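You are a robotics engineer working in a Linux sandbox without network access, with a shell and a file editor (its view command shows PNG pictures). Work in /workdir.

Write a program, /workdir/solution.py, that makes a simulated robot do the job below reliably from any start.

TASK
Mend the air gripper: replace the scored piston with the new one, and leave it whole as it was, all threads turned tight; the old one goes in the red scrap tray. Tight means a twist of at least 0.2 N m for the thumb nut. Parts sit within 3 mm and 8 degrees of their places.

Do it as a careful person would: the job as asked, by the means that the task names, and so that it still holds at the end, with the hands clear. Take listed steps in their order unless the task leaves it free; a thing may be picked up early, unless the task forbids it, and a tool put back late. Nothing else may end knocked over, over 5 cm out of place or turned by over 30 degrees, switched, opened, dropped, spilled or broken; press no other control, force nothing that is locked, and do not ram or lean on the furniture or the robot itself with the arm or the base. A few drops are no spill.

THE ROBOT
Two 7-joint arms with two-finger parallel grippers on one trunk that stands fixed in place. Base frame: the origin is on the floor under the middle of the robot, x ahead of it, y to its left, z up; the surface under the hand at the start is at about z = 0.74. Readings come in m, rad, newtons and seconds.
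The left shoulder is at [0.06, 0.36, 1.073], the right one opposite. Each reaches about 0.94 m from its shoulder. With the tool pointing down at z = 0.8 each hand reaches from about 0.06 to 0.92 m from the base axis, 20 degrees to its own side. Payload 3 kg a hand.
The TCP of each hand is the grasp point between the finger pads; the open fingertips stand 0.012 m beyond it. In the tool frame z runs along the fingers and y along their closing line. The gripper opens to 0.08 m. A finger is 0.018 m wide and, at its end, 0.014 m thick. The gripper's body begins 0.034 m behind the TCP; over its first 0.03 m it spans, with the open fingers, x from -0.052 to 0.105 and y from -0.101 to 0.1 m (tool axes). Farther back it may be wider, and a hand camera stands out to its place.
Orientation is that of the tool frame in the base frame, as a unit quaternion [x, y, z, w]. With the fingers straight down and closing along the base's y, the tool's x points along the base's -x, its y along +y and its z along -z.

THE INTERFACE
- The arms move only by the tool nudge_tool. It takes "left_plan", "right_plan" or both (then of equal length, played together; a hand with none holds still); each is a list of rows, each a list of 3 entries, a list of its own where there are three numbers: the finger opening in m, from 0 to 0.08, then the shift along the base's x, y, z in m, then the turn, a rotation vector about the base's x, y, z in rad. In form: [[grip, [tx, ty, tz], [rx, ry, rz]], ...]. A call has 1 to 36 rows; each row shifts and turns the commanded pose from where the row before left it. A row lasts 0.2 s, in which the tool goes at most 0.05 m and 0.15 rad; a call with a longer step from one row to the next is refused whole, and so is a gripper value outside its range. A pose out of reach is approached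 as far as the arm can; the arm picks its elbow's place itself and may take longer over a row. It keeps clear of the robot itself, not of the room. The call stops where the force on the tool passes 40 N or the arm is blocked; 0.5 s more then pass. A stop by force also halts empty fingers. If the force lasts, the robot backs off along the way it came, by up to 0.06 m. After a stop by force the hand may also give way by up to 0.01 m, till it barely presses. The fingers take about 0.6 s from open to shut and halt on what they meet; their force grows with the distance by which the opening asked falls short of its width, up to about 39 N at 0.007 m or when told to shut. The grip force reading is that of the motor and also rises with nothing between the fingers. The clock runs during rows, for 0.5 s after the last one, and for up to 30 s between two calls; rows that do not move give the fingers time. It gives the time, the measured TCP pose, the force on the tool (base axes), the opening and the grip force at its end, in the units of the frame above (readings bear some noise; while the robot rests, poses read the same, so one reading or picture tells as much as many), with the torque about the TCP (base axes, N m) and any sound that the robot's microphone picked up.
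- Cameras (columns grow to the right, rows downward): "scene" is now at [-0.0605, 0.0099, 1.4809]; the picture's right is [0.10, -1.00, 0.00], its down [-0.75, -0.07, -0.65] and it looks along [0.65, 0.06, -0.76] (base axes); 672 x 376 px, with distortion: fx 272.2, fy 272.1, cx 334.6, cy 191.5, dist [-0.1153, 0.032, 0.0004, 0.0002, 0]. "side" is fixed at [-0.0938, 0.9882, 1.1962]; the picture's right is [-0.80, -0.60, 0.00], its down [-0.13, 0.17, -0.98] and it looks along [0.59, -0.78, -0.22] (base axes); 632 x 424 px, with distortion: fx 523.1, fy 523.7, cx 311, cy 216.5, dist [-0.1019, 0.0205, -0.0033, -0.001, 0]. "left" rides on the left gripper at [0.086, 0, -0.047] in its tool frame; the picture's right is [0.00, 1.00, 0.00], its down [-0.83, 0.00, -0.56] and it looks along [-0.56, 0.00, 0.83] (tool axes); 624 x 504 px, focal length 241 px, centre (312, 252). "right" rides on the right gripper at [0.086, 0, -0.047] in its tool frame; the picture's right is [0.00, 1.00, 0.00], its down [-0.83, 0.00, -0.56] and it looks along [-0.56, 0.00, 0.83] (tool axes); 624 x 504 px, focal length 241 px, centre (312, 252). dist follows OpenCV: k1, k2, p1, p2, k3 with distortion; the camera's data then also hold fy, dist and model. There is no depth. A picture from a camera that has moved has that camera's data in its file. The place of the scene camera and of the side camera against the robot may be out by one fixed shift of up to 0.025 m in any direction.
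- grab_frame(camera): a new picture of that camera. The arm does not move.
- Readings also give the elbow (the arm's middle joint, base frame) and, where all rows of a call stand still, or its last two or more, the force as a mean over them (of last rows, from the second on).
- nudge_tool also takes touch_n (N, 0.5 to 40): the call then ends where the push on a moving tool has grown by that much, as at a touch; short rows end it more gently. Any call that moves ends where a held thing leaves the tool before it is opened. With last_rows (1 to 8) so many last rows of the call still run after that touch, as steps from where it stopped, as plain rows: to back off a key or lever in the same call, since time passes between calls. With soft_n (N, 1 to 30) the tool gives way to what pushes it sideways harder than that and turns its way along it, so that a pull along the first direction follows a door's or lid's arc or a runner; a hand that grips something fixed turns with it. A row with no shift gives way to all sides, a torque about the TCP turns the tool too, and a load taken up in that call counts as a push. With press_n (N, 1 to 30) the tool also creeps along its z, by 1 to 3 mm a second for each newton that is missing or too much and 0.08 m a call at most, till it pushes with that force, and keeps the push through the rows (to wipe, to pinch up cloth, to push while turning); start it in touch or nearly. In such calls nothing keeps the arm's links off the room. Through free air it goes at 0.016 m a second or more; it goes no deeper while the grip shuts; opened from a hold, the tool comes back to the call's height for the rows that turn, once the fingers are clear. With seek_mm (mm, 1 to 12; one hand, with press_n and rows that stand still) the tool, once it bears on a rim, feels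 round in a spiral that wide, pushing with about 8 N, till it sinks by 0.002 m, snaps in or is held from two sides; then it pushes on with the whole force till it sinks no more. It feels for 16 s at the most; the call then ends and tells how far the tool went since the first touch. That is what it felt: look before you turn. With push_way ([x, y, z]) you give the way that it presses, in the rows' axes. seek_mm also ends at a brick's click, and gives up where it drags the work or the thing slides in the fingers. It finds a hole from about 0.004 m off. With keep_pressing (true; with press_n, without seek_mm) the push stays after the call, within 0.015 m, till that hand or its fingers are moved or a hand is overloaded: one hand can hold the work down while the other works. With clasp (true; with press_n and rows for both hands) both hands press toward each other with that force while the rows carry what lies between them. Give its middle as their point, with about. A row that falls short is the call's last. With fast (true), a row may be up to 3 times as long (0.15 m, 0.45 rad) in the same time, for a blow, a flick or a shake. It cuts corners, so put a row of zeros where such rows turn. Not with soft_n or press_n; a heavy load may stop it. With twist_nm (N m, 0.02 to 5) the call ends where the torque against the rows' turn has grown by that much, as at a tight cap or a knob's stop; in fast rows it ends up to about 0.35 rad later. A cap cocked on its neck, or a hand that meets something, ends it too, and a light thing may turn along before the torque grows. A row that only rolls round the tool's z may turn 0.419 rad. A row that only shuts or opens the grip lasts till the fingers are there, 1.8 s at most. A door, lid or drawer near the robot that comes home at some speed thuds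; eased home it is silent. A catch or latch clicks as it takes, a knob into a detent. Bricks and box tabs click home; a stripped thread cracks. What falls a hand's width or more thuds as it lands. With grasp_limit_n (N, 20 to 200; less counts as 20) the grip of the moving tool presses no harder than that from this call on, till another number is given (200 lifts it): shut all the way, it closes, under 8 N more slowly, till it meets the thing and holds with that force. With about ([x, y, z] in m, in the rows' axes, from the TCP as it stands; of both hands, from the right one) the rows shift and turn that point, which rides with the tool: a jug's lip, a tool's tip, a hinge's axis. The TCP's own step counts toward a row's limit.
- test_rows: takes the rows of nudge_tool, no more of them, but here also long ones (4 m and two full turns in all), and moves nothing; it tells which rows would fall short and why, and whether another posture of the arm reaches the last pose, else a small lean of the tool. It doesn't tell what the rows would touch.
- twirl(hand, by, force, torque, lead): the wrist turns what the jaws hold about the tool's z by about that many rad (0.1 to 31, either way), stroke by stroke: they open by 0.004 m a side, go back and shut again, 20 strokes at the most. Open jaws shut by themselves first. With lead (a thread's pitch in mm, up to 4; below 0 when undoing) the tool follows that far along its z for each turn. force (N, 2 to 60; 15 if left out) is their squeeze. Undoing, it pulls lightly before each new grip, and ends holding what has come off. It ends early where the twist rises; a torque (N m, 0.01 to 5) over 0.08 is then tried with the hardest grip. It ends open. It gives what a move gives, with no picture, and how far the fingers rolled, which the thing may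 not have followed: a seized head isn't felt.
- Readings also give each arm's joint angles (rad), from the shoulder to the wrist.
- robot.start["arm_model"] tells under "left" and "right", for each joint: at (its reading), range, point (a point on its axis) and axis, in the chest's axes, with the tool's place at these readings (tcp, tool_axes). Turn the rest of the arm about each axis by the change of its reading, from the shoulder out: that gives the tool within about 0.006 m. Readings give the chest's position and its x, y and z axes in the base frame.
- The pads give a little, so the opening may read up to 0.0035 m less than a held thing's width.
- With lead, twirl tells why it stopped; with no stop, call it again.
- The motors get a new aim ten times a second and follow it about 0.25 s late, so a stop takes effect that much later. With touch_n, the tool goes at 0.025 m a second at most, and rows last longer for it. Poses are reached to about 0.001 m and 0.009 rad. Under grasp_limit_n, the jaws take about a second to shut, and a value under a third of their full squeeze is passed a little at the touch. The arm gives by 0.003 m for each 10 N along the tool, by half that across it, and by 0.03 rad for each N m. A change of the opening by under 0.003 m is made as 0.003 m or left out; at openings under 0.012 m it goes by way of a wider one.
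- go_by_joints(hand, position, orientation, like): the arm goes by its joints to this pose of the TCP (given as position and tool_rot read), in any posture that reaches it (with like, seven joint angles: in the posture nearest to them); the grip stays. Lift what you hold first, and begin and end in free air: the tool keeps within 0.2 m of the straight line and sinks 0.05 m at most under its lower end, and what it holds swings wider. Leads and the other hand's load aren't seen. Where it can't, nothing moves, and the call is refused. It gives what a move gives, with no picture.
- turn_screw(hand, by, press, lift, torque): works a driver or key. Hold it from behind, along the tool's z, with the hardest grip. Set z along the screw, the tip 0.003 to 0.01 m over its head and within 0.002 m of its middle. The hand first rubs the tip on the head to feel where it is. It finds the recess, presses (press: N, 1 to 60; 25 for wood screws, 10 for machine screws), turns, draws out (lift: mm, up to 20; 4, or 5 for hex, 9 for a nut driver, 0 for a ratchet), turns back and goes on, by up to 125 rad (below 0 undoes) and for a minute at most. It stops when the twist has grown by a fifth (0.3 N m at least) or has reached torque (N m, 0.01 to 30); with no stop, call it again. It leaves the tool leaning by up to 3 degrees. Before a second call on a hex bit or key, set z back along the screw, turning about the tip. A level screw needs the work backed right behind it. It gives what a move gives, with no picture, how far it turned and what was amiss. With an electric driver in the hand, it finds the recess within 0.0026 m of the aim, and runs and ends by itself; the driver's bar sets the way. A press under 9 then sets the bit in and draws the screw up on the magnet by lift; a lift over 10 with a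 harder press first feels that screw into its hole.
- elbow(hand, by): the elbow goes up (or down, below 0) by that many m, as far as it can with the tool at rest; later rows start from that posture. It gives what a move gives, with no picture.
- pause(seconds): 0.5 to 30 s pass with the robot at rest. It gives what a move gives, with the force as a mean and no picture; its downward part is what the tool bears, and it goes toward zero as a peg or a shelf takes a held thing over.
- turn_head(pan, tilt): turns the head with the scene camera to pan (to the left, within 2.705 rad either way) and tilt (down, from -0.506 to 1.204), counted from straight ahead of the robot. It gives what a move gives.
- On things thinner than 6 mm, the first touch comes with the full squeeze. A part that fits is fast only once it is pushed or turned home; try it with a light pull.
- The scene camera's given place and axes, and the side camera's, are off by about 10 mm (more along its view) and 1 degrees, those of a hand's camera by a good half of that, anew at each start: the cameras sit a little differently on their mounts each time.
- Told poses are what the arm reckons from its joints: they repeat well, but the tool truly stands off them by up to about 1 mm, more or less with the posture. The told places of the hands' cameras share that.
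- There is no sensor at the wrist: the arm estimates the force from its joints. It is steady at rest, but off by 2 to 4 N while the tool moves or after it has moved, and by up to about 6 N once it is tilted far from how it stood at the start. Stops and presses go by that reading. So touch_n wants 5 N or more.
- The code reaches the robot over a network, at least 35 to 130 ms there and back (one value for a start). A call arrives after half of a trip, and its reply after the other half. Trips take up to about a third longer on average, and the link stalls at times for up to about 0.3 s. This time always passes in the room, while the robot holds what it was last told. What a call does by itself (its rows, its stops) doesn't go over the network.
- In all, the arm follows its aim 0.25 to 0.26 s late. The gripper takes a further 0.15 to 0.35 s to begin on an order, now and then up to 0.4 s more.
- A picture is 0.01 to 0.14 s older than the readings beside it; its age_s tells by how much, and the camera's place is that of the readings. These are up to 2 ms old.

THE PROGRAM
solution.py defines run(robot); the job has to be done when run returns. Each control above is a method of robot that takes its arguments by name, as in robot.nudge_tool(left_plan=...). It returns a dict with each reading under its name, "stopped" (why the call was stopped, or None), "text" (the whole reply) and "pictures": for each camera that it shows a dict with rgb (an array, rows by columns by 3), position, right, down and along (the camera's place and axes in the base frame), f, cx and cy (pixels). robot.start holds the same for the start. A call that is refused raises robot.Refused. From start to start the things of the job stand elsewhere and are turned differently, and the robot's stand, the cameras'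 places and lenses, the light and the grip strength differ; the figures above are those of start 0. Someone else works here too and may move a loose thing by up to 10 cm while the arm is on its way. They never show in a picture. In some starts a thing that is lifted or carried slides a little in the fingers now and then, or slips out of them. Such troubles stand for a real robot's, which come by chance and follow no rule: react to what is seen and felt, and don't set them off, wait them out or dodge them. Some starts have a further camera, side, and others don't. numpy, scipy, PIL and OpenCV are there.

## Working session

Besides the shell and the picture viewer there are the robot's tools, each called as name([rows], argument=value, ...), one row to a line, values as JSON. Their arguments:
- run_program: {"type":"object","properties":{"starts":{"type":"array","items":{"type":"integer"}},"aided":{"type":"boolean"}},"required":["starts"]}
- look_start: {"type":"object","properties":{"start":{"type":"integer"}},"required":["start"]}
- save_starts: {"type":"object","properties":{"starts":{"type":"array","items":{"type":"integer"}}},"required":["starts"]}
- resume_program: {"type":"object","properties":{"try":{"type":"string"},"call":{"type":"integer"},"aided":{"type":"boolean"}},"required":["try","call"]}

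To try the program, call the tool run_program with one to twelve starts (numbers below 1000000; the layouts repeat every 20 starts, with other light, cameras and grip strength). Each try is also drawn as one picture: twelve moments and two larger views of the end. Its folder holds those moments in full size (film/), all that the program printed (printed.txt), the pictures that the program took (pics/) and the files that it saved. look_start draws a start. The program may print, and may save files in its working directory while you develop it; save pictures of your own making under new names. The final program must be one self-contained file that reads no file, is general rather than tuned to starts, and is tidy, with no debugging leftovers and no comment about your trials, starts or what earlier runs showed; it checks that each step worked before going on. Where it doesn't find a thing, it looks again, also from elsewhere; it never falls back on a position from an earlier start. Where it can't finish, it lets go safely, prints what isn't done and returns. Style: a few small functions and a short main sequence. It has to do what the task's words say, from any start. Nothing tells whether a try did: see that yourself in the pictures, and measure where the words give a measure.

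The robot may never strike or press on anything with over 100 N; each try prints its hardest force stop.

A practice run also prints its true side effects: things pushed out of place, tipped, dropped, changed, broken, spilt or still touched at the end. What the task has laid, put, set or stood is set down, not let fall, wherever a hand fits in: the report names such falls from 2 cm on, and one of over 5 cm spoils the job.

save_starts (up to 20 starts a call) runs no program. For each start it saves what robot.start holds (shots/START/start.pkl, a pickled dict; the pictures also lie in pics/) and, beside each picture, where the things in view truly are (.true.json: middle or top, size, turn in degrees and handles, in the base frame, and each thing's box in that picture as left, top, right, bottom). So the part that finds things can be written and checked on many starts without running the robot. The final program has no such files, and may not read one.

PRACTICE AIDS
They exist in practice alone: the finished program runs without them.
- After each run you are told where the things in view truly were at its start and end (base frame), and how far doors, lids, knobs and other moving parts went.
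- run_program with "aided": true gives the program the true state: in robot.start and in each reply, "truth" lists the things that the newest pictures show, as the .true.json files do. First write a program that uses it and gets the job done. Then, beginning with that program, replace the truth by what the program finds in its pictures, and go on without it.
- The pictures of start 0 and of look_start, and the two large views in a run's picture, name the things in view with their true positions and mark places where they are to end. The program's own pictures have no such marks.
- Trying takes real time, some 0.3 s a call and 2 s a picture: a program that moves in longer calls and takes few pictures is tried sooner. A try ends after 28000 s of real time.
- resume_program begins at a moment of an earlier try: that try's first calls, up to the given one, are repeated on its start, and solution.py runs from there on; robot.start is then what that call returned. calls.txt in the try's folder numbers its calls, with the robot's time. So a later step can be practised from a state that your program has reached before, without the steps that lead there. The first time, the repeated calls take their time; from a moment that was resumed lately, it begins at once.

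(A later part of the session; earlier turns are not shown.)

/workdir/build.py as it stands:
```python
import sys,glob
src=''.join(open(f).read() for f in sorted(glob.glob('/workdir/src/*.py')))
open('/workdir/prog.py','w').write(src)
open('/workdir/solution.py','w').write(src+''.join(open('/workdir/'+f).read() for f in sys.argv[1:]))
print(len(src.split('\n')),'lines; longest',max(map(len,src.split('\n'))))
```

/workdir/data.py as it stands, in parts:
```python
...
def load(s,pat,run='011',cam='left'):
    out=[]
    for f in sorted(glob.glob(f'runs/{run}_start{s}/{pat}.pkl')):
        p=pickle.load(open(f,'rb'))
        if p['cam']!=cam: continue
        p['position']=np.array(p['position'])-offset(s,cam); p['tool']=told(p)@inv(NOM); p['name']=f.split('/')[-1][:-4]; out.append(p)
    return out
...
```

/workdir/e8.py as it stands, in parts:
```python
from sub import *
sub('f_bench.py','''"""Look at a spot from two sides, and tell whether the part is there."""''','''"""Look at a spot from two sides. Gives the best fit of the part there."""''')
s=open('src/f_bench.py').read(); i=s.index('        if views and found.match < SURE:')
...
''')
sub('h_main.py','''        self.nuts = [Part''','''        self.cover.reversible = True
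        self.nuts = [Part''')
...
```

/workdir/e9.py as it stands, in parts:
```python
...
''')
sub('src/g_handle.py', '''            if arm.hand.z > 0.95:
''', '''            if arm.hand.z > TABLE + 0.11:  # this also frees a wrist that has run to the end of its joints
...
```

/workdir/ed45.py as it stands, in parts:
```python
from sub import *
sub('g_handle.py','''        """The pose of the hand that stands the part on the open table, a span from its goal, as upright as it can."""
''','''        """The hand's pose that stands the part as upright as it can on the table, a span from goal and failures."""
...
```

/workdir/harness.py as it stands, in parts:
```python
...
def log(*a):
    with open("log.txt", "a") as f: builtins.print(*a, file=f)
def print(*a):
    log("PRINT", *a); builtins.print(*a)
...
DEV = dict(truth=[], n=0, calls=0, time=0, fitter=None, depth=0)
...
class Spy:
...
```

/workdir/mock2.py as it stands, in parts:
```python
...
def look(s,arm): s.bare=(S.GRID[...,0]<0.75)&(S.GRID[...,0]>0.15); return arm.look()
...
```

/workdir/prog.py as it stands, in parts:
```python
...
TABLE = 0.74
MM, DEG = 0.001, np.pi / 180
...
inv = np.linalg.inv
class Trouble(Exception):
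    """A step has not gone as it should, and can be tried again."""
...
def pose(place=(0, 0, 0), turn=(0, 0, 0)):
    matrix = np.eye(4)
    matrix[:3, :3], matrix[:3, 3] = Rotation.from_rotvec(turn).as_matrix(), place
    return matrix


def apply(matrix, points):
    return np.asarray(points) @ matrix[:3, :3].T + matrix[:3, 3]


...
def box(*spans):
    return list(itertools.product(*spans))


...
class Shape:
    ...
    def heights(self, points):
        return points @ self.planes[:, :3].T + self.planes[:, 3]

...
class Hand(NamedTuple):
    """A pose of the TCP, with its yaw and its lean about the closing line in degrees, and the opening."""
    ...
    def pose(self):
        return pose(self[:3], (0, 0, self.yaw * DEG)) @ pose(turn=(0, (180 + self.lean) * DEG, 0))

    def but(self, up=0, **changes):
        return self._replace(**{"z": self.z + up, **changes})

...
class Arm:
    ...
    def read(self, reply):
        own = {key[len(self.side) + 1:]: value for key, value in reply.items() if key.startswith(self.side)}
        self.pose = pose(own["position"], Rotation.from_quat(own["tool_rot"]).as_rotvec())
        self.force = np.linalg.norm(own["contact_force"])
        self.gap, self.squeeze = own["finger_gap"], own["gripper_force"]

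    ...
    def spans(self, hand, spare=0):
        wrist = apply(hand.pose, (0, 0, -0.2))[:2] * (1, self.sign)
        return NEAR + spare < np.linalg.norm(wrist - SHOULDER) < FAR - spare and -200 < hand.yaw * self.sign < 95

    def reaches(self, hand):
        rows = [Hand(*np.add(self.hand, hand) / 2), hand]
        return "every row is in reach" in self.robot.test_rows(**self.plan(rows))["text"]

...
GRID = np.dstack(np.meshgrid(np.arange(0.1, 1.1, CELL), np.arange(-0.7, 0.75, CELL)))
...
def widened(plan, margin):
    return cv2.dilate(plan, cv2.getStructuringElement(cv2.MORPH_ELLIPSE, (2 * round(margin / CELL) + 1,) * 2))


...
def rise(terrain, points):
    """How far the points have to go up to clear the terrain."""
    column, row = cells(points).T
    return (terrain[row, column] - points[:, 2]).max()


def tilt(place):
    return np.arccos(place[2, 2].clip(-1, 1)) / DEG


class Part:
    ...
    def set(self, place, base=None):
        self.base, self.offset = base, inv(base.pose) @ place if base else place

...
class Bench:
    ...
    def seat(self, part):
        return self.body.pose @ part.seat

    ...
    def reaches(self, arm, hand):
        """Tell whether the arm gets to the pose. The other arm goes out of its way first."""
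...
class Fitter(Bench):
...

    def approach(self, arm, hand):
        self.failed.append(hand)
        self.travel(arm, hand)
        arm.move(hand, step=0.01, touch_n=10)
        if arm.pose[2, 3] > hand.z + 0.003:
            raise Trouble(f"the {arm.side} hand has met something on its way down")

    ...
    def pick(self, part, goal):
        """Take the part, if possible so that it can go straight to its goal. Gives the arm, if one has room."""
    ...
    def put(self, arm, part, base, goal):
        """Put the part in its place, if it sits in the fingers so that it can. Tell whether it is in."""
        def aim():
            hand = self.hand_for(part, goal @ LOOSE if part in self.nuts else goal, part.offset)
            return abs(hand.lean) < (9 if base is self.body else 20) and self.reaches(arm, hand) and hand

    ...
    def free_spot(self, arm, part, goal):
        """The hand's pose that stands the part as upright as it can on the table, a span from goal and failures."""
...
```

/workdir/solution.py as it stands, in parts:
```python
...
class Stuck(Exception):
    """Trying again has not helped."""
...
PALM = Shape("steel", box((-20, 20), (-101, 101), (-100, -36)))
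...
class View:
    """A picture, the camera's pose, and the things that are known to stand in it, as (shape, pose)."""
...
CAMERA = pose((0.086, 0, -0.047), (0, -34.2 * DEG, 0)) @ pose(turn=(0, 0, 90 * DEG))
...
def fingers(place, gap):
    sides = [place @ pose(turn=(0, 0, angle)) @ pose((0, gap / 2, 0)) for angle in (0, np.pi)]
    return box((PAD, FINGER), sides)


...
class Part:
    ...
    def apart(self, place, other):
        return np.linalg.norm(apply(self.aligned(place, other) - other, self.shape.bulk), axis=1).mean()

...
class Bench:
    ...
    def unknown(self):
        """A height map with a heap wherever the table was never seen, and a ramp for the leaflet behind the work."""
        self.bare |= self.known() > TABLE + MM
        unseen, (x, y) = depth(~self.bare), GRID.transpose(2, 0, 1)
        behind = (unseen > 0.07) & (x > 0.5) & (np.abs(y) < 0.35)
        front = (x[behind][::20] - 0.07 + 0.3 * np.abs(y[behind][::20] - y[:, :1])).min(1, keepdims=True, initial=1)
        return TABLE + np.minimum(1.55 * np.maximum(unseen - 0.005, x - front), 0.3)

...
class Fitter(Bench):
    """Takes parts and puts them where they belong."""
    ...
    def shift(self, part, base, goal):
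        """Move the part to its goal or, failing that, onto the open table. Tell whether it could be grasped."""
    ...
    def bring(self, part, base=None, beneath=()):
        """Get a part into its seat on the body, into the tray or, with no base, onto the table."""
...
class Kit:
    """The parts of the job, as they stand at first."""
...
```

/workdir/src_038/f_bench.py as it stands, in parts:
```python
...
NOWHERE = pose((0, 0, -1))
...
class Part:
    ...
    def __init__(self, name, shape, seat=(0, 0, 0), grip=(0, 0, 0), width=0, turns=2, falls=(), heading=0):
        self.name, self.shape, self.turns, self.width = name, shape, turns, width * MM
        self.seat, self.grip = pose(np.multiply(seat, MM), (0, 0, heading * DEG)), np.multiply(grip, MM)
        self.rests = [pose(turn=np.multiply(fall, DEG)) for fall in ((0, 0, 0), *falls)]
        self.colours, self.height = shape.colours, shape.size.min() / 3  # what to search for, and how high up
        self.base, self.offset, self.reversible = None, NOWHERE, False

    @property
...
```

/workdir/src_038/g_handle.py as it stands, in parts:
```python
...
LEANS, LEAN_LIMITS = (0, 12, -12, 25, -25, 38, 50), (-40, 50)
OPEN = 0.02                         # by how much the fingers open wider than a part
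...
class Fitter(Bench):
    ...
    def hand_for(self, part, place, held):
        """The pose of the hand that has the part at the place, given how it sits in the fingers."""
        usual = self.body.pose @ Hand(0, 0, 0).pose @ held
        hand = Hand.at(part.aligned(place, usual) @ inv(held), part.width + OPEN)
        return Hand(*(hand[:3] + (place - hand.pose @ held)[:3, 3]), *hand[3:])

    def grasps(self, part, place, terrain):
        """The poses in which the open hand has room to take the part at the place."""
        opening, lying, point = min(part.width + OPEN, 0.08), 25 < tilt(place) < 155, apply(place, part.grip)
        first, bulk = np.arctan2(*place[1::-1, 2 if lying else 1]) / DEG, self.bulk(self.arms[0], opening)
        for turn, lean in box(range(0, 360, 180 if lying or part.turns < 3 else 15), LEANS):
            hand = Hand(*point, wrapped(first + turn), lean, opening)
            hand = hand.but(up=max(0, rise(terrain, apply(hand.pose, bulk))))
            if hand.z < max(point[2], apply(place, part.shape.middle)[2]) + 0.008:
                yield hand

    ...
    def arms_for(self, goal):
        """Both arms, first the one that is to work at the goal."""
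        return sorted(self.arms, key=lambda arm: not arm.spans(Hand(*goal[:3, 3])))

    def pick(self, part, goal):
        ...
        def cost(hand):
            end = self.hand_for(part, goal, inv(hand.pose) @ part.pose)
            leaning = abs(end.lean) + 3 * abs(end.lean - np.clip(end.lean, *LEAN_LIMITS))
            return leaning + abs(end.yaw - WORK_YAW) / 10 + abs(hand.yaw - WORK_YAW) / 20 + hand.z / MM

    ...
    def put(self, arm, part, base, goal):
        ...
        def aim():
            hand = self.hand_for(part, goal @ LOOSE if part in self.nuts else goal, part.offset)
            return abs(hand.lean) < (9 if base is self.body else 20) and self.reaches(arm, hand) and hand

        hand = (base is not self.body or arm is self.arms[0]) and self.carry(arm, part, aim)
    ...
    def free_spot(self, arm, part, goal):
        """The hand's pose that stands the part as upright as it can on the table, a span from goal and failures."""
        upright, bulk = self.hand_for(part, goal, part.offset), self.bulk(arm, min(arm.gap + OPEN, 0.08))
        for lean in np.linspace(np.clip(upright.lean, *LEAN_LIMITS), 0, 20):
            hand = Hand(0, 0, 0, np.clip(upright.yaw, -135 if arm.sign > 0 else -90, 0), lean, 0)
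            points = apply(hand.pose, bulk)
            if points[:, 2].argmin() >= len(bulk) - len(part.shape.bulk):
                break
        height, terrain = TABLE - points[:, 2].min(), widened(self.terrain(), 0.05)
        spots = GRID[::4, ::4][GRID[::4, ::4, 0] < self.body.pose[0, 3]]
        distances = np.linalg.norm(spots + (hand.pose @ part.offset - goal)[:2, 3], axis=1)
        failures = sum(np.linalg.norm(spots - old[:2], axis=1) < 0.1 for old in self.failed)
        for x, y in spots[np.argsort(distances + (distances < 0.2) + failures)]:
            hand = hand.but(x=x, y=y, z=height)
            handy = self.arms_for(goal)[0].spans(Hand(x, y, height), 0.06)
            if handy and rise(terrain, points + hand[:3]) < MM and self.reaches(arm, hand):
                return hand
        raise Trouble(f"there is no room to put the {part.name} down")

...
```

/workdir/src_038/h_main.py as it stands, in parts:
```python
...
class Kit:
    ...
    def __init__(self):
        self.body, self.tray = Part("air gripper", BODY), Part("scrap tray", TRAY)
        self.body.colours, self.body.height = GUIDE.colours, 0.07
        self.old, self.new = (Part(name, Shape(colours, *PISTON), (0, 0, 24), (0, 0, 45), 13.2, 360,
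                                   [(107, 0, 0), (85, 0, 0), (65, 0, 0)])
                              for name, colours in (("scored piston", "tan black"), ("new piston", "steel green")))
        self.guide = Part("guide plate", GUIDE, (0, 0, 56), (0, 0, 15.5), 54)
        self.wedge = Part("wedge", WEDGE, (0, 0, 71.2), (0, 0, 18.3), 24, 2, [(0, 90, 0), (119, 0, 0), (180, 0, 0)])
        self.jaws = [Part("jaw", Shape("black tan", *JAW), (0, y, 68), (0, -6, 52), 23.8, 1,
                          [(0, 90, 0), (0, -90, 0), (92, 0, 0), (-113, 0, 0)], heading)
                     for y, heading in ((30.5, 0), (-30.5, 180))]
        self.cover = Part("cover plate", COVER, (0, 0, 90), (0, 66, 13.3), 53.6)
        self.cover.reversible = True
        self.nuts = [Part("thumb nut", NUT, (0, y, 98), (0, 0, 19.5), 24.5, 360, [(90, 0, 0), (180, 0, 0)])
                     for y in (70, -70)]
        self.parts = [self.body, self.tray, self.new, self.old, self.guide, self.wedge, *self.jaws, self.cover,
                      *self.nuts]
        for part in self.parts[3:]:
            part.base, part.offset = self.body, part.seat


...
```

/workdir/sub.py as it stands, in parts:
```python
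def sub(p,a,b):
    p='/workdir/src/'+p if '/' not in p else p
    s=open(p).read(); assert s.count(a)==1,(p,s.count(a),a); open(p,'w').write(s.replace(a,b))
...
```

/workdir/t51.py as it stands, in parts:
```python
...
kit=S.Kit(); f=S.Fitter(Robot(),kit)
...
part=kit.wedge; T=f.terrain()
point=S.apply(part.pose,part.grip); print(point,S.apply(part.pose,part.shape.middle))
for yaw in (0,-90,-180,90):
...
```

```bash
cd /workdir; cat > ed46.py <<'EOF'
from sub import *
s=open('src/g_handle.py').read()
a=s.index('            hand = Hand(0, 0, 0, np.clip(upright.yaw'); b=s.index('        raise Trouble(f"there is no room to put')
sub('g_handle.py',s[a:b],'''            heights = apply(Hand(0, 0, 0, lean=lean).pose, bulk)[:, 2]
            if heights.argmin() >= len(bulk) - len(part.shape.bulk):
                break
        spots = GRID[::4, ::4][GRID[::4, ::4, 0] < self.body.pose[0, 3]]
        failures = sum(np.linalg.norm(spots - old[:2], axis=1) < 0.1 for old in self.failed)
        for margin, yaw in box((0.05, 0.02), (np.clip(upright.yaw, -135 if arm.sign > 0 else -90, 0), 0)):
            hand, terrain = Hand(0, 0, TABLE - heights.min(), yaw, lean, 0), widened(self.terrain(), margin)
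            points, off = apply(hand.pose, bulk), (hand.pose @ part.offset - goal)[:2, 3]
            distances = np.linalg.norm(spots + off, axis=1)
            for x, y in spots[np.argsort(distances + (distances < 0.2) + failures)]:
                hand, handy = hand.but(x=x, y=y), self.arms_for(goal)[0].spans(Hand(x, y, 0), 0.06)
                if handy and rise(terrain, points + (x, y, 0)) < MM and self.reaches(arm, hand):
                    return hand
''')
sub('g_handle.py','''        for turn, lean in box(range(0, 360, 180 if lying or part.turns < 3 else 15), LEANS):
''','''        step = 90 if lying and tilt(place) < 45 else 180 if lying or part.turns < 3 else 15
        for turn, lean in box(range(0, 360, step), LEANS):
''')
sub('g_handle.py','''            end = self.hand_for(part, goal, inv(hand.pose) @ part.pose)
            leaning = abs(end.lean) + 3 * abs(end.lean - np.clip(end.lean, *LEAN_LIMITS))
''','''            held = inv(hand.pose) @ part.pose
            end, askew = self.hand_for(part, goal, held), abs(held[1, 2]) > 0.4
            leaning = abs(end.lean) + 3 * abs(end.lean - np.clip(end.lean, *LEAN_LIMITS)) + 500 * askew
''')
sub('g_handle.py','''            return abs(hand.lean) < (9 if base is self.body else 20) and self.reaches(arm, hand) and hand
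''','''            upright = abs(hand.lean) < (9 if base is self.body else 20) and tilt(hand.pose @ part.offset) < 24
            return upright and self.reaches(arm, hand) and hand
''')
EOF
python3 ed46.py; diff -r src_038 src; cp /tmp/mk/log.txt /tmp/mk_old.txt; python3 build.py harness.py; timeout 400 python3 mock2.py; tail -1 /tmp/mk/log.txt; grep -c 'CRASH\|not mended\|Traceback\|HOOK' /tmp/mk/log.txt; diff <(grep '^    \. ' /tmp/mk_old.txt) <(grep '^    \. ' /tmp/mk/log.txt) | head
```

```text
diff -r src_038/g_handle.py src/g_handle.py
29c29,30
<         for turn, lean in box(range(0, 360, 180 if lying or part.turns < 3 else 15), LEANS):
---
>         step = 90 if lying and tilt(place) < 45 else 180 if lying or part.turns < 3 else 15
>         for turn, lean in box(range(0, 360, step), LEANS):
98,99c99,101
<             end = self.hand_for(part, goal, inv(hand.pose) @ part.pose)
<             leaning = abs(end.lean) + 3 * abs(end.lean - np.clip(end.lean, *LEAN_LIMITS))
---
>             held = inv(hand.pose) @ part.pose
>             end, askew = self.hand_for(part, goal, held), abs(held[1, 2]) > 0.4
>             leaning = abs(end.lean) + 3 * abs(end.lean - np.clip(end.lean, *LEAN_LIMITS)) + 500 * askew
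170c172,173
<             return abs(hand.lean) < (9 if base is self.body else 20) and self.reaches(arm, hand) and hand
---
>             upright = abs(hand.lean) < (9 if base is self.body else 20) and tilt(hand.pose @ part.offset) < 24
>             return upright and self.reaches(arm, hand) and hand
181,183c184,185
<             hand = Hand(0, 0, 0, np.clip(upright.yaw, -135 if arm.sign > 0 else -90, 0), lean, 0)
<             points = apply(hand.pose, bulk)
<             if points[:, 2].argmin() >= len(bulk) - len(part.shape.bulk):
---
>             heights = apply(Hand(0, 0, 0, lean=lean).pose, bulk)[:, 2]
>             if heights.argmin() >= len(bulk) - len(part.shape.bulk):
185d186
<         height, terrain = TABLE - points[:, 2].min(), widened(self.terrain(), 0.05)
187d187
<         distances = np.linalg.norm(spots + (hand.pose @ part.offset - goal)[:2, 3], axis=1)
189,193c189,196
<         for x, y in spots[np.argsort(distances + (distances < 0.2) + failures)]:
<             hand = hand.but(x=x, y=y, z=height)
<             handy = self.arms_for(goal)[0].spans(Hand(x, y, height), 0.06)
<             if handy and rise(terrain, points + hand[:3]) < MM and self.reaches(arm, hand):
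<                 return hand
---
>         for margin, yaw in box((0.05, 0.02), (np.clip(upright.yaw, -135 if arm.sign > 0 else -90, 0), 0)):
>             hand, terrain = Hand(0, 0, TABLE - heights.min(), yaw, lean, 0), widened(self.terrain(), margin)
>             points, off = apply(hand.pose, bulk), (hand.pose @ part.offset - goal)[:2, 3]
>             distances = np.linalg.norm(spots + off, axis=1)
>             for x, y in spots[np.argsort(distances + (distances < 0.2) + failures)]:
>                 hand, handy = hand.but(x=x, y=y), self.arms_for(goal)[0].spans(Hand(x, y, 0), 0.06)
>                 if handy and rise(terrain, points + (x, y, 0)) < MM and self.reaches(arm, hand):
>                     return hand
1052 lines; longest 119
END 288.0 calls 599 wall 9 cpu 11
0
```

```bash
cd /workdir; for f in runs/*/log.txt; do c=$(grep -c 'not closed on the wedge' $f); l=$(grep -c 'found wedge.* t\(8[5-9]\|9[0-9]\) ERR' $f); [ $l -gt 0 ] && echo $f notclosed=$c lying=$l; done; n=$(grep -n 'not closed on the wedge' runs/038_start189/log.txt | tail -1 | cut -d: -f1); sed -n "$n,$((n+120))p" runs/038_start189/log.txt | grep 'found wedge\|hold\|lowered\|sq=[34][0-9]\|PUSHED\|BRING' | cut -c1-150 | head -30; grep 'found wedge' runs/038_start189/log.txt | cut -c1-100
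```

```text
runs/037_start160/log.txt notclosed=0 lying=1
runs/038_start189/log.txt notclosed=14 lying=21
 found wedge at [387 -80 748] h-66 t0 ERR [0.0 0.2 -0.5] true y22.0 t0
 found wedge at [387 -79 748] h-65 t0 ERR [0.2 0.5 -0.5] true y22.0 t0
    . c1173 t=1982.5 l p=[387.2 -79.3 757.9] e=[0.0 0.2 -0.4] y-155 l38 F=[2 -3 3] gap=23.8 sq=47  
    . c1175 t=1984.7 l p=[387.1 -79.5 787.4] e=[-0.1 -0.0 0.5] y-155 l38 F=[1 -2 -0] gap=23.8 sq=47  
    . c1176 t=1987.2 l p=[389.9 -110.2 768.0] e=[-0.1 -0.2 0.1] y-90 l38 F=[-1 0 0] gap=23.8 sq=47  
  hold ok 1.17 vs 1.23 by 0.0 wedge at [390 -110 759] h-0 t0 ERR [0.2 0.0 -0.2] true y89.0 t1
    . c1179 t=1991.5 l p=[390.4 -110.1 758.2] e=[0.4 -0.1 10.3] y-90 l38 F=[-0 -2 4] gap=23.8 sq=47  STOP stopped in row 10 (left hand): the force on 
  lowered ok short 0.3
 found wedge at [391 -111 748] h0 t0 ERR [-0.3 -0.7 -0.5] true y89.0 t0
    . c1200 t=2022.3 l p=[390.7 -111.1 757.9] e=[-0.0 -0.4 -0.4] y90 l0 F=[1 -2 1] gap=23.8 sq=47  
    . c1202 t=2023.5 l p=[390.4 -110.7 767.8] e=[-0.3 -0.0 -0.1] y90 l0 F=[1 0 -2] gap=23.8 sq=46  
    . c1203 t=2029.1 l p=[570.4 50.8 853.1] e=[0.8 0.7 0.4] y-90 l-0 F=[1 -2 -1] gap=23.8 sq=47  
  hold ok 1.33 vs 1.34 by 0.0 wedge at [570 50 844] h-180 t0 ERR [-0.6 0.4 0.8] true y-90.0 t0
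    . c1206 t=2033.6 l p=[570.0 49.8 840.3] e=[0.4 -0.3 14.2] y-90 l-0 F=[0 -1 0] gap=23.8 sq=47  STOP stopped in row 11 (left hand): the force on the
  lowered BLOCKED short 11.2
    . c1208 t=2043.5 l p=[568.6 49.5 828.3] e=[0.6 0.3 2.2] y-90 l-0 F=[3 -2 4] gap=23.8 sq=47  
  lowered ok short -0.8
 found wedge at [569 49 821] h-0 t0 ERR [-0.4 0.2 0.6] true y-90.0 t1
BRING jaw -> air gripper t=2054.0 c1217 wall=3043
    . c1229 t=2070.7 l p=[311.4 50.4 791.3] e=[0.1 0.3 -0.7] y-88 l0 F=[1 -3 0] gap=24.0 sq=47  
    . c1231 t=2071.9 l p=[311.1 50.6 801.6] e=[-0.2 0.5 0.3] y-88 l0 F=[-0 -0 -5] gap=24.0 sq=47  
    . c1232 t=2075.1 l p=[570.5 26.1 889.7] e=[0.9 0.7 -0.5] y-90 l-0 F=[1 -0 -3] gap=24.0 sq=47  
  hold ok 1.21 vs 1.22 by 0.0 jaw at [570 19 877] h-180 t0 ERR [-0.8 0.5 0.4] true y-90.0 t0
    . c1235 t=2082.5 l p=[569.4 25.3 859.4] e=[-0.2 -0.1 3.1] y-90 l-0 F=[-0 0 -3] gap=24.0 sq=47  STOP stopped in row 23 (left hand): the force on th
  lowered ok short 0.1
 found wedge at [569 49 820] h-1 t0 ERR [-0.6 -0.6 0.3] true y-90.0 t0
 found wedge at [390 -220 748] h-0 t0 ERR [0.1 -0.5 -0.5] true y-91.0 t0
 found wedge at [390 -220 748] h-0 t0 ERR [-0.0 -0.2 -0.5] true y-91.0 t0
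 found wedge at [392 -179 752] h72 t90 ERR [-1.2 -0.2 -0.1] true y-100.0 t90
 found wedge at [392 -180 752] h74 t90 ERR [-1.1 -0.9 0.0] true y-100.0 t90
 found wedge at [325 -181 753] h165 t94 ERR [-0.2 -0.7 0.7] true y-90.0 t90
 found wedge at [345 -184 753] h170 t93 ERR [0.1 -0.1 0.6] true y-87.0 t90
 found wedge at [374 -182 752] h-174 t93 ERR [0.3 -0.2 0.4] true y-47.0 t90
 found wedge at [388 -168 752] h156 t91 ERR [-0.2 0.0 0.5] true y-63.0 t90
 found wedge at [405 -162 752] h-165 t94 ERR [1.1 0.1 -0.1] true y-45.0 t90
 found wedge at [418 -149 753] h-94 t92 ERR [-0.7 0.5 0.6] true y-13.0 t90
 found wedge at [426 -128 752] h58 t87 ERR [-0.4 -0.5 -0.3] true y-62.0 t90
 found wedge at [441 -123 752] h166 t92 ERR [0.7 -0.3 0.1] true y-54.0 t90
 found wedge at [455 -109 753] h-70 t90 ERR [-0.9 0.7 0.8] true y-70.0 t90
 found wedge at [383 -120 752] h135 t92 ERR [0.2 -0.4 0.2] true y-131.0 t90
 found wedge at [383 -120 752] h138 t92 ERR [0.4 -0.5 0.1] true y-131.0 t90
 found wedge at [400 -136 752] h95 t89 ERR [-0.6 -0.5 0.2] true y-73.0 t90
 found wedge at [450 -105 753] h178 t92 ERR [-1.1 -0.4 1.2] true y-36.0 t90
 found wedge at [450 -105 753] h179 t92 ERR [-0.7 -0.3 0.8] true y-36.0 t90
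 found wedge at [463 -86 753] h115 t90 ERR [-1.4 0.6 0.7] true y-61.0 t90
 found wedge at [373 -140 752] h123 t90 ERR [0.3 -0.2 -0.1] true y-62.0 t90
 found wedge at [403 -126 752] h-109 t88 ERR [-0.6 -0.4 0.2] true y6.0 t90
 found wedge at [404 -126 752] h-106 t88 ERR [-0.5 -0.3 0.2] true y6.0 t90
 found wedge at [405 -109 752] h-31 t87 ERR [-0.4 -0.6 0.2] true y35.0 t90
 found wedge at [387 -80 748] h-66 t0 ERR [0.0 0.2 -0.5] true y22.0 t0
 found wedge at [387 -79 748] h-65 t0 ERR [0.2 0.5 -0.5] true y22.0 t0
 found wedge at [391 -111 748] h0 t0 ERR [-0.3 -0.7 -0.5] true y89.0 t0
 found wedge at [569 49 821] h-0 t0 ERR [-0.4 0.2 0.6] true y-90.0 t1
```

```bash
cd /workdir; cat > t52.py <<'EOF'
exec(open('t51.py').read().split('point=S.apply')[0])
f.reaches=lambda arm,h: arm.spans(h)
def approach(arm,h): arm.pose=h.pose; arm.hand=h; print('approach',arm.side,np.round(h,3))
def close_on(arm,p): arm.gap=0.029; p.set(p.pose,arm)
f.approach=approach; f.close_on=close_on
goal=f.seat(part); arm=f.pick(part,goal)
f.carry=lambda arm,part,aim: print('aim',aim())
print(f.put(arm,part,kit.body,goal))
print(f.free_spot(arm,part,goal))
f.reaches=lambda arm,h: arm.spans(h) and h.yaw==0
t=time.time(); print(f.free_spot(arm,part,goal),time.time()-t)
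EOF
timeout 100 python3 t52.py
```

```text
approach left [  0.567   0.181   0.829 -90.973   0.      0.044]
aim False
None
Hand(x=np.float64(0.4700000000000003), y=np.float64(0.4699999999999751), z=np.float64(0.7620192702362802), yaw=np.float64(-90.76497775207363), lean=np.float64(-1.729264110543464e-14), grip=0)
Hand(x=np.float64(0.4600000000000003), y=np.float64(0.4899999999999747), z=np.float64(0.7620192702362802), yaw=0, lean=np.float64(-1.729264110543464e-14), grip=0) 1.8193855285644531
```

```bash
cd /workdir; cat > ed47.py <<'EOF'
from sub import *
sub('g_handle.py','''        opening, lying, point = min(part.width + OPEN, 0.08), 25 < tilt(place) < 155, apply(place, part.grip)
''','''        opening, lying = min(part.width + OPEN, 0.08), 25 < tilt(place) < 155
        point = apply(place, part.side_grip if 45 < tilt(place) < 135 else part.grip)
''')
sub('f_bench.py','''        self.base, self.offset, self.reversible = None, NOWHERE, False
''','''        self.base, self.offset, self.reversible, self.side_grip = None, NOWHERE, False, self.grip
''')
sub('h_main.py','''        self.jaws = [''','''        self.wedge.side_grip = (0, 0, 0.007)  # when it lies on its side, its slopes would slide out of the fingers
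        self.jaws = [''')
EOF
python3 ed47.py; python3 build.py harness.py; grep -c 'found wedge.* t1[0-9][0-9] ERR' runs/*/log.txt | grep -v ':0'; cat > t53.py <<'EOF'
exec(open('t51.py').read().split('point=S.apply')[0])
f.reaches=lambda arm,h: arm.spans(h)
arm=f.arms[0]; goal=f.seat(part)
for fall in ((0,90,0),(119,0,0)):
  for head in (0,20,45,70,110):
    R=S.pose(turn=(0,0,head*S.DEG))@S.pose(turn=np.multiply(fall,S.DEG))
    P=S.pose((0.33+head*1e-5,0.-0.2,S.TABLE-S.apply(R,part.shape.bulk)[:,2].min()))@R
    part.set(P); out=[]
    for h in f.grasps(part,P,f.terrain()):
        if not arm.spans(h): continue
        part.set(P); arm.pose=h.pose; arm.gap=0.036; part.set(P,arm)
        x,y,z=S.apply(part.offset,part.shape.bulk).T; b=y[(abs(x)<0.009)&(z<0.01)]
        s=f.free_spot(arm,part,goal); out.append((int(h.lean),round(np.ptp(b)*1000),round(s.lean),round(S.tilt(s.pose@part.offset))))
        part.set(P)
    print(fall,head,out)
EOF
timeout 200 python3 t53.py; ls -t *.py | head -12; cat rp.py | head -60
```

```text
1054 lines; longest 119
runs/031_start154/log.txt:7
runs/037_start160/log.txt:2
runs/037_start177/log.txt:2
runs/038_start196/log.txt:3
(0, 90, 0) 0 [(0, 36, 0, 90), (12, 36, -23, 55), (-12, 36, -23, 79), (25, 36, -23, 42), (-25, 36, -23, 92), (38, 36, -15, 37), (50, 36, -6, 34), (0, 36, 0, 90), (12, 36, 50, 52), (-12, 36, 29, 49), (25, 36, 50, 65), (-25, 36, 26, 39), (38, 36, 50, 78), (50, 36, 50, 90)]
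(0, 90, 0) 20 [(0, 36, 0, 90), (12, 36, -23, 55), (-12, 36, -23, 79), (25, 36, -23, 42), (-25, 36, -23, 92), (38, 36, -15, 37), (50, 36, -6, 34), (0, 36, 0, 90), (12, 36, 50, 52), (-12, 36, 29, 49), (25, 36, 50, 65), (-25, 36, 26, 39), (38, 36, 50, 78), (50, 36, 50, 90)]
(0, 90, 0) 45 [(0, 36, 0, 90), (12, 36, -23, 55), (-12, 36, -23, 79), (25, 36, -23, 42), (-25, 36, -23, 92), (38, 36, -15, 37), (50, 36, -6, 34), (0, 36, 0, 90), (12, 36, 50, 52), (-12, 36, 29, 49), (25, 36, 50, 65), (-25, 36, 26, 39), (38, 36, 50, 78), (50, 36, 50, 90)]
(0, 90, 0) 70 [(0, 36, 0, 90), (12, 36, -23, 55), (-12, 36, -23, 79), (25, 36, -23, 42), (-25, 36, -23, 92), (38, 36, -15, 37), (50, 36, -6, 34), (0, 36, 0, 90), (12, 36, 50, 52), (-12, 36, 29, 49), (25, 36, 50, 65), (-25, 36, 26, 39), (38, 36, 50, 78), (50, 36, 50, 90)]
(0, 90, 0) 110 [(0, 36, 0, 90), (12, 36, 50, 52), (-12, 36, 29, 49), (25, 36, 50, 65), (-25, 36, 26, 39), (38, 36, 50, 78), (50, 36, 50, 90)]
(119, 0, 0) 0 [(0, 24, -25, 94), (12, 24, -25, 82), (-12, 24, -25, 106), (25, 24, -27, 67), (-25, 24, -23, 121), (38, 24, -25, 56), (50, 24, -25, 44), (0, 24, 50, 69), (12, 24, 50, 81), (-12, 24, 50, 57), (25, 24, 50, 94), (-25, 24, 50, 44), (38, 24, 50, 107), (50, 24, 50, 119)]
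(119, 0, 0) 20 [(0, 24, -25, 94), (12, 24, -25, 82), (-12, 24, -25, 106), (25, 24, -27, 67), (-25, 24, -23, 121), (38, 24, -25, 56), (50, 24, -25, 44)]
(119, 0, 0) 45 [(0, 24, -25, 94), (12, 24, -25, 82), (-12, 24, -25, 106), (25, 24, -27, 67), (-25, 24, -23, 121), (38, 24, -25, 56), (50, 24, -25, 44)]
(119, 0, 0) 70 [(0, 24, -25, 94), (12, 24, -25, 82), (-12, 24, -25, 106), (25, 24, -27, 67), (-25, 24, -23, 121), (38, 24, -25, 56), (50, 24, -25, 44)]
(119, 0, 0) 110 [(0, 24, -25, 94), (12, 24, -25, 82), (-12, 24, -25, 106), (25, 24, -27, 67), (-25, 24, -23, 121), (38, 24, -25, 56), (50, 24, -25, 44), (0, 24, 50, 69), (12, 24, 50, 81), (-12, 24, 50, 57), (25, 24, 50, 94), (-25, 24, 50, 44), (38, 24, 50, 107), (50, 24, 50, 119)]
t53.py
solution.py
prog.py
ed47.py
t52.py
ed46.py
t51.py
t50.py
ed45.py
t49.py
t48.py
t47.py
from prog import *
import pickle,glob,sys,time
np.set_printoptions(precision=2,suppress=True,linewidth=200)
class R:
    def __init__(s,n): s.start=pickle.load(open(f'/workdir/shots/{n%20}/start.pkl','rb'))
def pic(run,n): return pickle.load(open(f'/workdir/runs/{run}/{n:03d}.pkl','rb'))
def count(run): return len(glob.glob(f'/workdir/runs/{run}/[0-9]*.pkl'))
def view(p): return View(p,p['camera'],[(PALM,p['tool']),*fingers(p['tool'],p['gap'])])
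def mend(r): return Fitter(r,Kit())
def setp(f,p,old=False):
    P=list(p['poses'])
    if old: P[2],P[3]=P[3],P[2]
    for q,T in zip(f.parts,P): q.set(T)
def replay(f,run,upto):
    for n in range(1,upto+1):
        p=pic(run,n); v=view(p); f.arms[0].look=lambda:v; f.look(f.arms[0]); setp(f,p,run[:3]=='014'); f.terrain()
def overlay(v,items,s=1):
    im=cv2.resize((255*(v.rgb[:,:,::-1]/255.)**0.7).astype(np.uint8),None,fx=s,fy=s,interpolation=cv2.INTER_CUBIC)
    for sh,T in items:
        p,n,rim,_=v.outline(sh,T,items)
        for q,r in zip(v.project(p),rim): cv2.circle(im,tuple(np.round(((q+0.5)*s-0.5)*16).astype(int)),12,(0,0,255) if r else (255,0,255),-1,cv2.LINE_AA,4)
    return im[::-1,::-1].copy()
def tile(ims,c,f='/workdir/v/a.png'):
    H=max(i.shape[0] for i in ims);W=max(i.shape[1] for i in ims)
    ims=[np.pad(i,((0,H-i.shape[0]),(0,W-i.shape[1]),(0,0))) for i in ims]; ims+=[ims[0]*0]*(-len(ims)%c)
    cv2.imwrite(f,np.vstack([np.hstack(ims[k:k+c]) for k in range(0,len(ims),c)]))
TN = {'thumb nut': ('thumb nut', .021), 'cover plate': ('cover plate', .008), 'guide plate': ('guide plate', .034), 'jaw': ('gripper jaw', .078),
      'new piston': ('new piston', .06), 'scored piston': ('scored piston', .06), 'wedge': ('brass wedge', .017), 'scrap tray': ('red scrap tray', .035), 'air gripper': ('cover plate', .188)}
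def err(p,part,place):
    name,h=TN[part.name]; c=apply(place,(0,0,h/2)); L=[t for t in p['truth'] if t['name']==name]
    if not L: return np.full(3,np.nan),np.nan
    t=min(L,key=lambda t:np.linalg.norm(t['centre']-c)); return (c-t['centre'])*1000,t['tilt']
```

```bash
cd /workdir; python3 - <<'EOF'
from sub import *
sub('g_handle.py','part.side_grip if 45 < tilt(place) < 135 else part.grip','part.side_grip if 75 < tilt(place) < 105 else part.grip')
EOF
ls -d runs/03[2-6]*; for d in $(ls -d runs/036*); do sed -n '/^_run = run/,$p' $d/solution.py; tail -3 $d/log.txt; done; grep -n 'BRING new piston' runs/038_start148/log.txt; grep -n '^5[01][0-9]\b\|^49[0-9]\b' runs/038_start148/calls.txt | cut -c1-90 | head -30
```

```text
runs/032_start146
runs/033_start146
runs/034_start146
runs/035_start146
runs/036_start155
_run = run
def run(robot):
    DEV['t0'] = time.time(); DEV['rng'] = np.random.default_rng(int(robot.start['pictures']['left']['rgb'].sum()))
    try: _run(Spy(robot))
    except Exception as e: log(traceback.format_exc()); print("CRASH", repr(e))
    log('END', DEV['time'], 'calls', DEV['calls'], 'wall', round(time.time() - DEV['t0']), 'cpu', round(time.process_time()))


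RUN, CALL = '031_start155', 1275
def rebuild(robot):
    import glob
    D = [pickle.load(open(f, 'rb')) for f in sorted(glob.glob(f'/workdir/runs/{RUN}/[0-9]*.pkl'))]
    D = [d for d in D if d['call'] <= CALL]
    real = robot.start
    robot.start = dict(real, pictures=pickle.load(open('/workdir/shots/15/start.pkl', 'rb'))['pictures'])
    kit = Kit(); f = Fitter(robot, kit)
    f.arms[0].mount = inv(D[-1]['tool']) @ D[-1]['camera']; f.arms[1].mount = CAMERA
    f.arms[0].posture = [-0.009, -0.44, -0.054, 2.34, -0.024, 1.241, -0.049]
    for d in D[:8] + D[8::3] + D[-1:]:
        for p, P in zip(kit.parts, d['poses']): p.base, p.offset = None, P
        v = View(d, d['camera'], [(PALM, d['tool']), *fingers(d['tool'], d['gap'])])
        f.look(type('A', (), {'look': lambda s: v})()); f.unknown()
    for p in kit.parts[2:]:
        if p.apart(p.pose, f.seat(p)) < 0.004: p.set(p.pose, kit.body)
    return kit, f
def _run(robot):
    kit, f = rebuild(robot)
    f.tight.add(kit.nuts[1])
    try: f.bring(kit.nuts[0]); f.bring(kit.nuts[0], kit.body, beneath=kit.nuts[1:])
    except Stuck as e: print(e)
    f.withdraw()
def run(robot):
    DEV['t0'] = time.time(); DEV['rng'] = np.random.default_rng(0)
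    try: _run(Spy(robot))
    except Exception as e: log(traceback.format_exc()); print("CRASH", traceback.format_exc())
    . c173 t=2904.3 r p=[349.5 -600.1 1099.5] e=[-0.5 -0.1 -0.5] y0 l0 F=[-2 -2 2] gap=79.4 sq=0  
  unwind from [-0.03 -0.67 -0.57 2.52 -0.37 1.23 -0.38] t=2904.3
  UNWOUND right [349.5 -600.1 1100.0] [-0.03 -0.67 -0.57 2.52 -0.36 1.23 -0.37] t=2906.0 None
498:BRING new piston -> air gripper t=825.5 c491 wall=1273
490:490 825.5 s pause
491:491 825.5 s grab_frame
492:492 826.0 s test_rows
493:493 830.2 s nudge_tool
494:494 831.3 s pause
495:495 831.3 s grab_frame
496:496 831.4 s test_rows
497:497 831.5 s test_rows
498:498 833.6 s nudge_tool
499:499 834.7 s pause
500:500 834.7 s grab_frame
501:501 835.4 s test_rows
502:502 835.5 s test_rows
503:503 837.2 s nudge_tool
504:504 838.4 s nudge_tool
505:505 839.5 s nudge_tool
506:506 841.0 s go_by_joints
507:507 841.8 s go_by_joints
508:508 844.1 s nudge_tool
509:509 850.1 s nudge_tool
510:510 856.4 s go_by_joints
511:511 857.2 s go_by_joints
512:512 858.3 s nudge_tool
513:513 858.4 s test_rows
514:514 864.7 s nudge_tool
515:515 865.7 s pause
516:516 865.8 s grab_frame
517:517 865.9 s test_rows
518:518 866.0 s test_rows
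519:519 868.9 s nudge_tool
```

```bash
cd /workdir; grep '^5[67][0-9] ' runs/038_start180/calls.txt | cut -c1-60 | tr '\n' ';'; echo; grep '^5[23][0-9] ' runs/038_start189/calls.txt | cut -c1-60| tr '\n' ';'; echo; grep -n 'BRING\|INJECT' runs/038_start189/log.txt | sed -n 1,14p; grep -n 'c52[0-9] \|c53[0-9] \|pic .* c5[23][0-9]' runs/038_start189/log.txt | cut -c1-100; head -3 runs/038_start148/calls.txt; grep -m2 'UNWOUND right' runs/038_start148/log.txt
```

```text
560 954.9 s test_rows;561 959.1 s nudge_tool;562 960.2 s pause;563 960.4 s grab_frame;564 971.5 s test_rows;565 975.0 s nudge_tool;566 976.1 s pause;567 976.3 s grab_frame;568 976.5 s test_rows;569 979.9 s nudge_tool;570 981.1 s pause;571 981.2 s grab_frame;572 1013.2 s nudge_tool;573 1017.4 s nudge_tool;574 1019.0 s go_by_joints;575 1020.6 s go_by_joints;576 1021.8 s nudge_tool;577 1023.1 s nudge_tool;578 1023.9 s go_by_joints;579 1024.7 s go_by_joints;
520 867.1 s pause;521 867.2 s grab_frame;522 885.1 s test_rows;523 888.6 s nudge_tool;524 890.9 s nudge_tool;525 894.8 s nudge_tool;526 896.0 s nudge_tool;527 896.0 s test_rows;528 898.3 s nudge_tool;529 899.4 s pause;530 899.5 s grab_frame;531 899.6 s test_rows;532 903.0 s nudge_tool;533 904.0 s pause;534 904.1 s grab_frame;535 908.3 s test_rows;536 912.0 s nudge_tool;537 914.6 s nudge_tool;538 916.5 s nudge_tool;539 918.1 s nudge_tool;
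35:BRING thumb nut -> None t=84.1 c39 wall=225
131:BRING thumb nut -> None t=260.3 c134 wall=500
229:BRING cover plate -> None t=429.3 c229 wall=766
259:BRING jaw -> None t=473.2 c258 wall=847
287:BRING jaw -> None t=510.5 c285 wall=896
315:BRING wedge -> None t=548.0 c312 wall=936
343:BRING guide plate -> None t=584.3 c339 wall=978
373:BRING scored piston -> scrap tray t=628.6 c368 wall=1038
420:BRING new piston -> air gripper t=703.8 c414 wall=1140
449:BRING guide plate -> air gripper t=747.3 c442 wall=1202
479:BRING wedge -> air gripper t=795.9 c472 wall=1293
1260:BRING jaw -> air gripper t=2054.0 c1217 wall=3043
1288:BRING jaw -> air gripper t=2093.0 c1244 wall=3105
1316:BRING cover plate -> air gripper t=2131.5 c1271 wall=3164
526:   pic 74 c521
531:    . c523 t=888.6 l p=[422.7 -179.4 798.7] e=[0.7 0.5 0.1] y0 l0 F=[0 -0 -0] gap=2.0 sq=0  
532:    . c524 t=890.9 l p=[421.8 -179.8 763.0] e=[-0.2 0.1 0.1] y0 l0 F=[1 0 1] gap=2.0 sq=0  
533:    . c525 t=894.8 l p=[341.7 -179.5 762.8] e=[-0.3 0.4 -0.1] y0 l0 F=[3 -1 0] gap=2.0 sq=0  
534:    . c526 t=896.0 l p=[351.7 -179.9 763.2] e=[-0.3 0.0 0.3] y0 l0 F=[-0 -1 -1] gap=2.0 sq=0  
537:    . c528 t=898.3 l p=[312.5 -178.9 834.2] e=[0.8 0.6 0.2] y0 l0 F=[1 0 0] gap=79.7 sq=0  
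538:   pic 75 c530
539:    . c532 t=903.0 l p=[312.0 -179.4 833.0] e=[0.3 0.1 -1.0] y-90 l0 F=[1 0 1] gap=79.7 sq=0  
540:   pic 76 c534
546:    . c536 t=912.0 l p=[315.2 -181.2 800.7] e=[0.1 -0.5 0.4] y-180 l50 F=[1 -3 -0] gap=43.9 sq=0
547:    . c537 t=914.6 l p=[315.5 -180.6 754.8] e=[0.4 0.1 -0.1] y-180 l50 F=[2 -2 3] gap=43.9 sq=0 
548:    . c538 t=916.5 l p=[314.8 -180.0 754.7] e=[-0.3 0.7 -0.2] y-180 l50 F=[2 0 5] gap=0.0 sq=36 
550:    . c539 t=918.1 l p=[315.7 -181.1 754.8] e=[0.6 -0.4 -0.1] y-180 l50 F=[1 -2 2] gap=39.9 sq=0
1 3.9 s nudge_tool
2 4.0 s test_rows
3 5.4 s nudge_tool
  UNWOUND right [349.8 -599.9 1099.8] [-0.21 -0.61 -0.42 2.53 -0.26 1.19 -0.46] t=469.8 None
  UNWOUND right [350.3 -599.9 1100.0] [-0.21 -0.61 -0.43 2.53 -0.25 1.19 -0.47] t=539.1 None
```

```bash
cd /workdir; cat > rs.py <<'EOF'


CASES = {825.5: ('038_start148', 490, 2, True), 981.1: ('038_start180', 570, 5, True), 904.0: ('038_start189', 533, 5, False)}
def _run(robot):
    import glob
    RUN, CALL, idx, seat = CASES[min(CASES, key=lambda t: abs(t - robot.start['time']))]
    D = [pickle.load(open(f, 'rb')) for f in sorted(glob.glob(f'/workdir/runs/{RUN}/[0-9]*.pkl'))[:90]]
    D = [d for d in D if d['call'] <= CALL + 1]
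    robot.start = dict(robot.start, pictures=pickle.load(open('/workdir/shots/15/start.pkl', 'rb'))['pictures'])
    kit = Kit(); f = Fitter(robot, kit)
    mounts = [inv(d['tool']) @ d['camera'] for d in D]
    f.arms[0].mount = mounts[0]; f.arms[1].mount = next((m for m in mounts if not np.allclose(m, mounts[0], atol=1e-6)), CAMERA)
    f.arms[0].posture = [-0.009, -0.44, -0.054, 2.34, -0.024, 1.241, -0.049]
    f.arms[1].posture = [0.559, -0.265, 0.155, 2.32, 0.045, 1.087, 0.688]
    for d in D[:8] + D[8::3] + D[-1:]:
        for p, P in zip(kit.parts, d['poses']): p.base, p.offset = None, P
        v = View(d, d['camera'], [(PALM, d['tool']), *fingers(d['tool'], d['gap'])])
        f.look(type('A', (), {'look': lambda s: v})()); f.unknown()
    for p in kit.parts[2:]:
        if p.apart(p.pose, f.seat(p)) < 0.004: p.set(p.pose, kit.body)
    count = [0]; shift = f.shift
    def limited(*a):
        count[0] += 1
        if count[0] > 6: raise Stuck('enough')
        return shift(*a)
    f.shift = limited
    try: f.bring(kit.parts[idx], kit.body if seat else None)
    except Stuck as e: print(e)
def run(robot):
    DEV['t0'] = time.time(); DEV['rng'] = np.random.default_rng(0)
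    try: _run(Spy(robot))
    except Exception as e: log(traceback.format_exc()); print("CRASH", traceback.format_exc())
EOF
python3 build.py harness.py; timeout 400 python3 mock2.py; tail -1 /tmp/mk/log.txt; grep -c 'CRASH\|not mended\|Traceback\|HOOK' /tmp/mk/log.txt; rm -rf src_039; cp -r src src_039; python3 build.py harness.py rs.py; python3 -c "import ast;ast.parse(open('solution.py').read())"
```

```text
1054 lines; longest 119
END 288.0 calls 599 wall 11 cpu 12
0
1054 lines; longest 119
```

resume_program(try="038_start148", call=490, aided=true)

```text
start 148: the program ran to its end; ended at 938 s after 99 calls; force stops 0; side effects: none; picture: runs/039_start148/film.png
truly, at the start (base frame, m): new piston middle [0.31, 0.248, 0.77], turned 90.0 degrees; guide plate middle [0.57, 0.0, 0.813], turned -90.0 degrees; brass wedge middle [0.57, 0.0, 0.82], turned -90.0 degrees; gripper jaw middle [0.57, -0.031, 0.847], turned -90.0 degrees; gripper jaw middle [0.57, 0.03, 0.847], turned 90.0 degrees; cover plate middle [0.57, 0.0, 0.834], turned -90.0 degrees; thumb nut middle [0.57, 0.07, 0.848], turned -90.0 degrees; thumb nut middle [0.57, -0.07, 0.848], turned -90.0 degrees; scrap top [0.56, -0.34, 0.744], turned -90.0 degrees; red scrap tray middle [0.56, -0.34, 0.757], turned -90.0 degrees; leaflet middle [0.809, 0.095, 0.873], turned -74.0 degrees
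truly, at the end (base frame, m): new piston middle [0.57, 0.0, 0.794], turned 149.0 degrees; guide plate middle [0.351, -0.26, 0.757], turned -90.0 degrees; brass wedge middle [0.549, 0.157, 0.749], turned -171.0 degrees; gripper jaw middle [0.32, -0.027, 0.779], turned -89.0 degrees; gripper jaw middle [0.461, -0.158, 0.779], turned 90.0 degrees; cover plate middle [0.41, 0.115, 0.744], turned -135.0 degrees; thumb nut middle [0.561, 0.27, 0.75], turned -93.0 degrees; thumb nut middle [0.371, -0.1, 0.75], turned -91.0 degrees; scored piston middle [0.56, -0.341, 0.774], turned -91.0 degrees; scrap top [0.56, -0.34, 0.744], turned -90.0 degrees; leaflet middle [0.809, 0.095, 0.873], turned -74.0 degrees; red scrap tray middle [0.56, -0.34, 0.757], turned -90.0 degrees
Trying again: the right hand was stopped on its way, or has lost its load.
```

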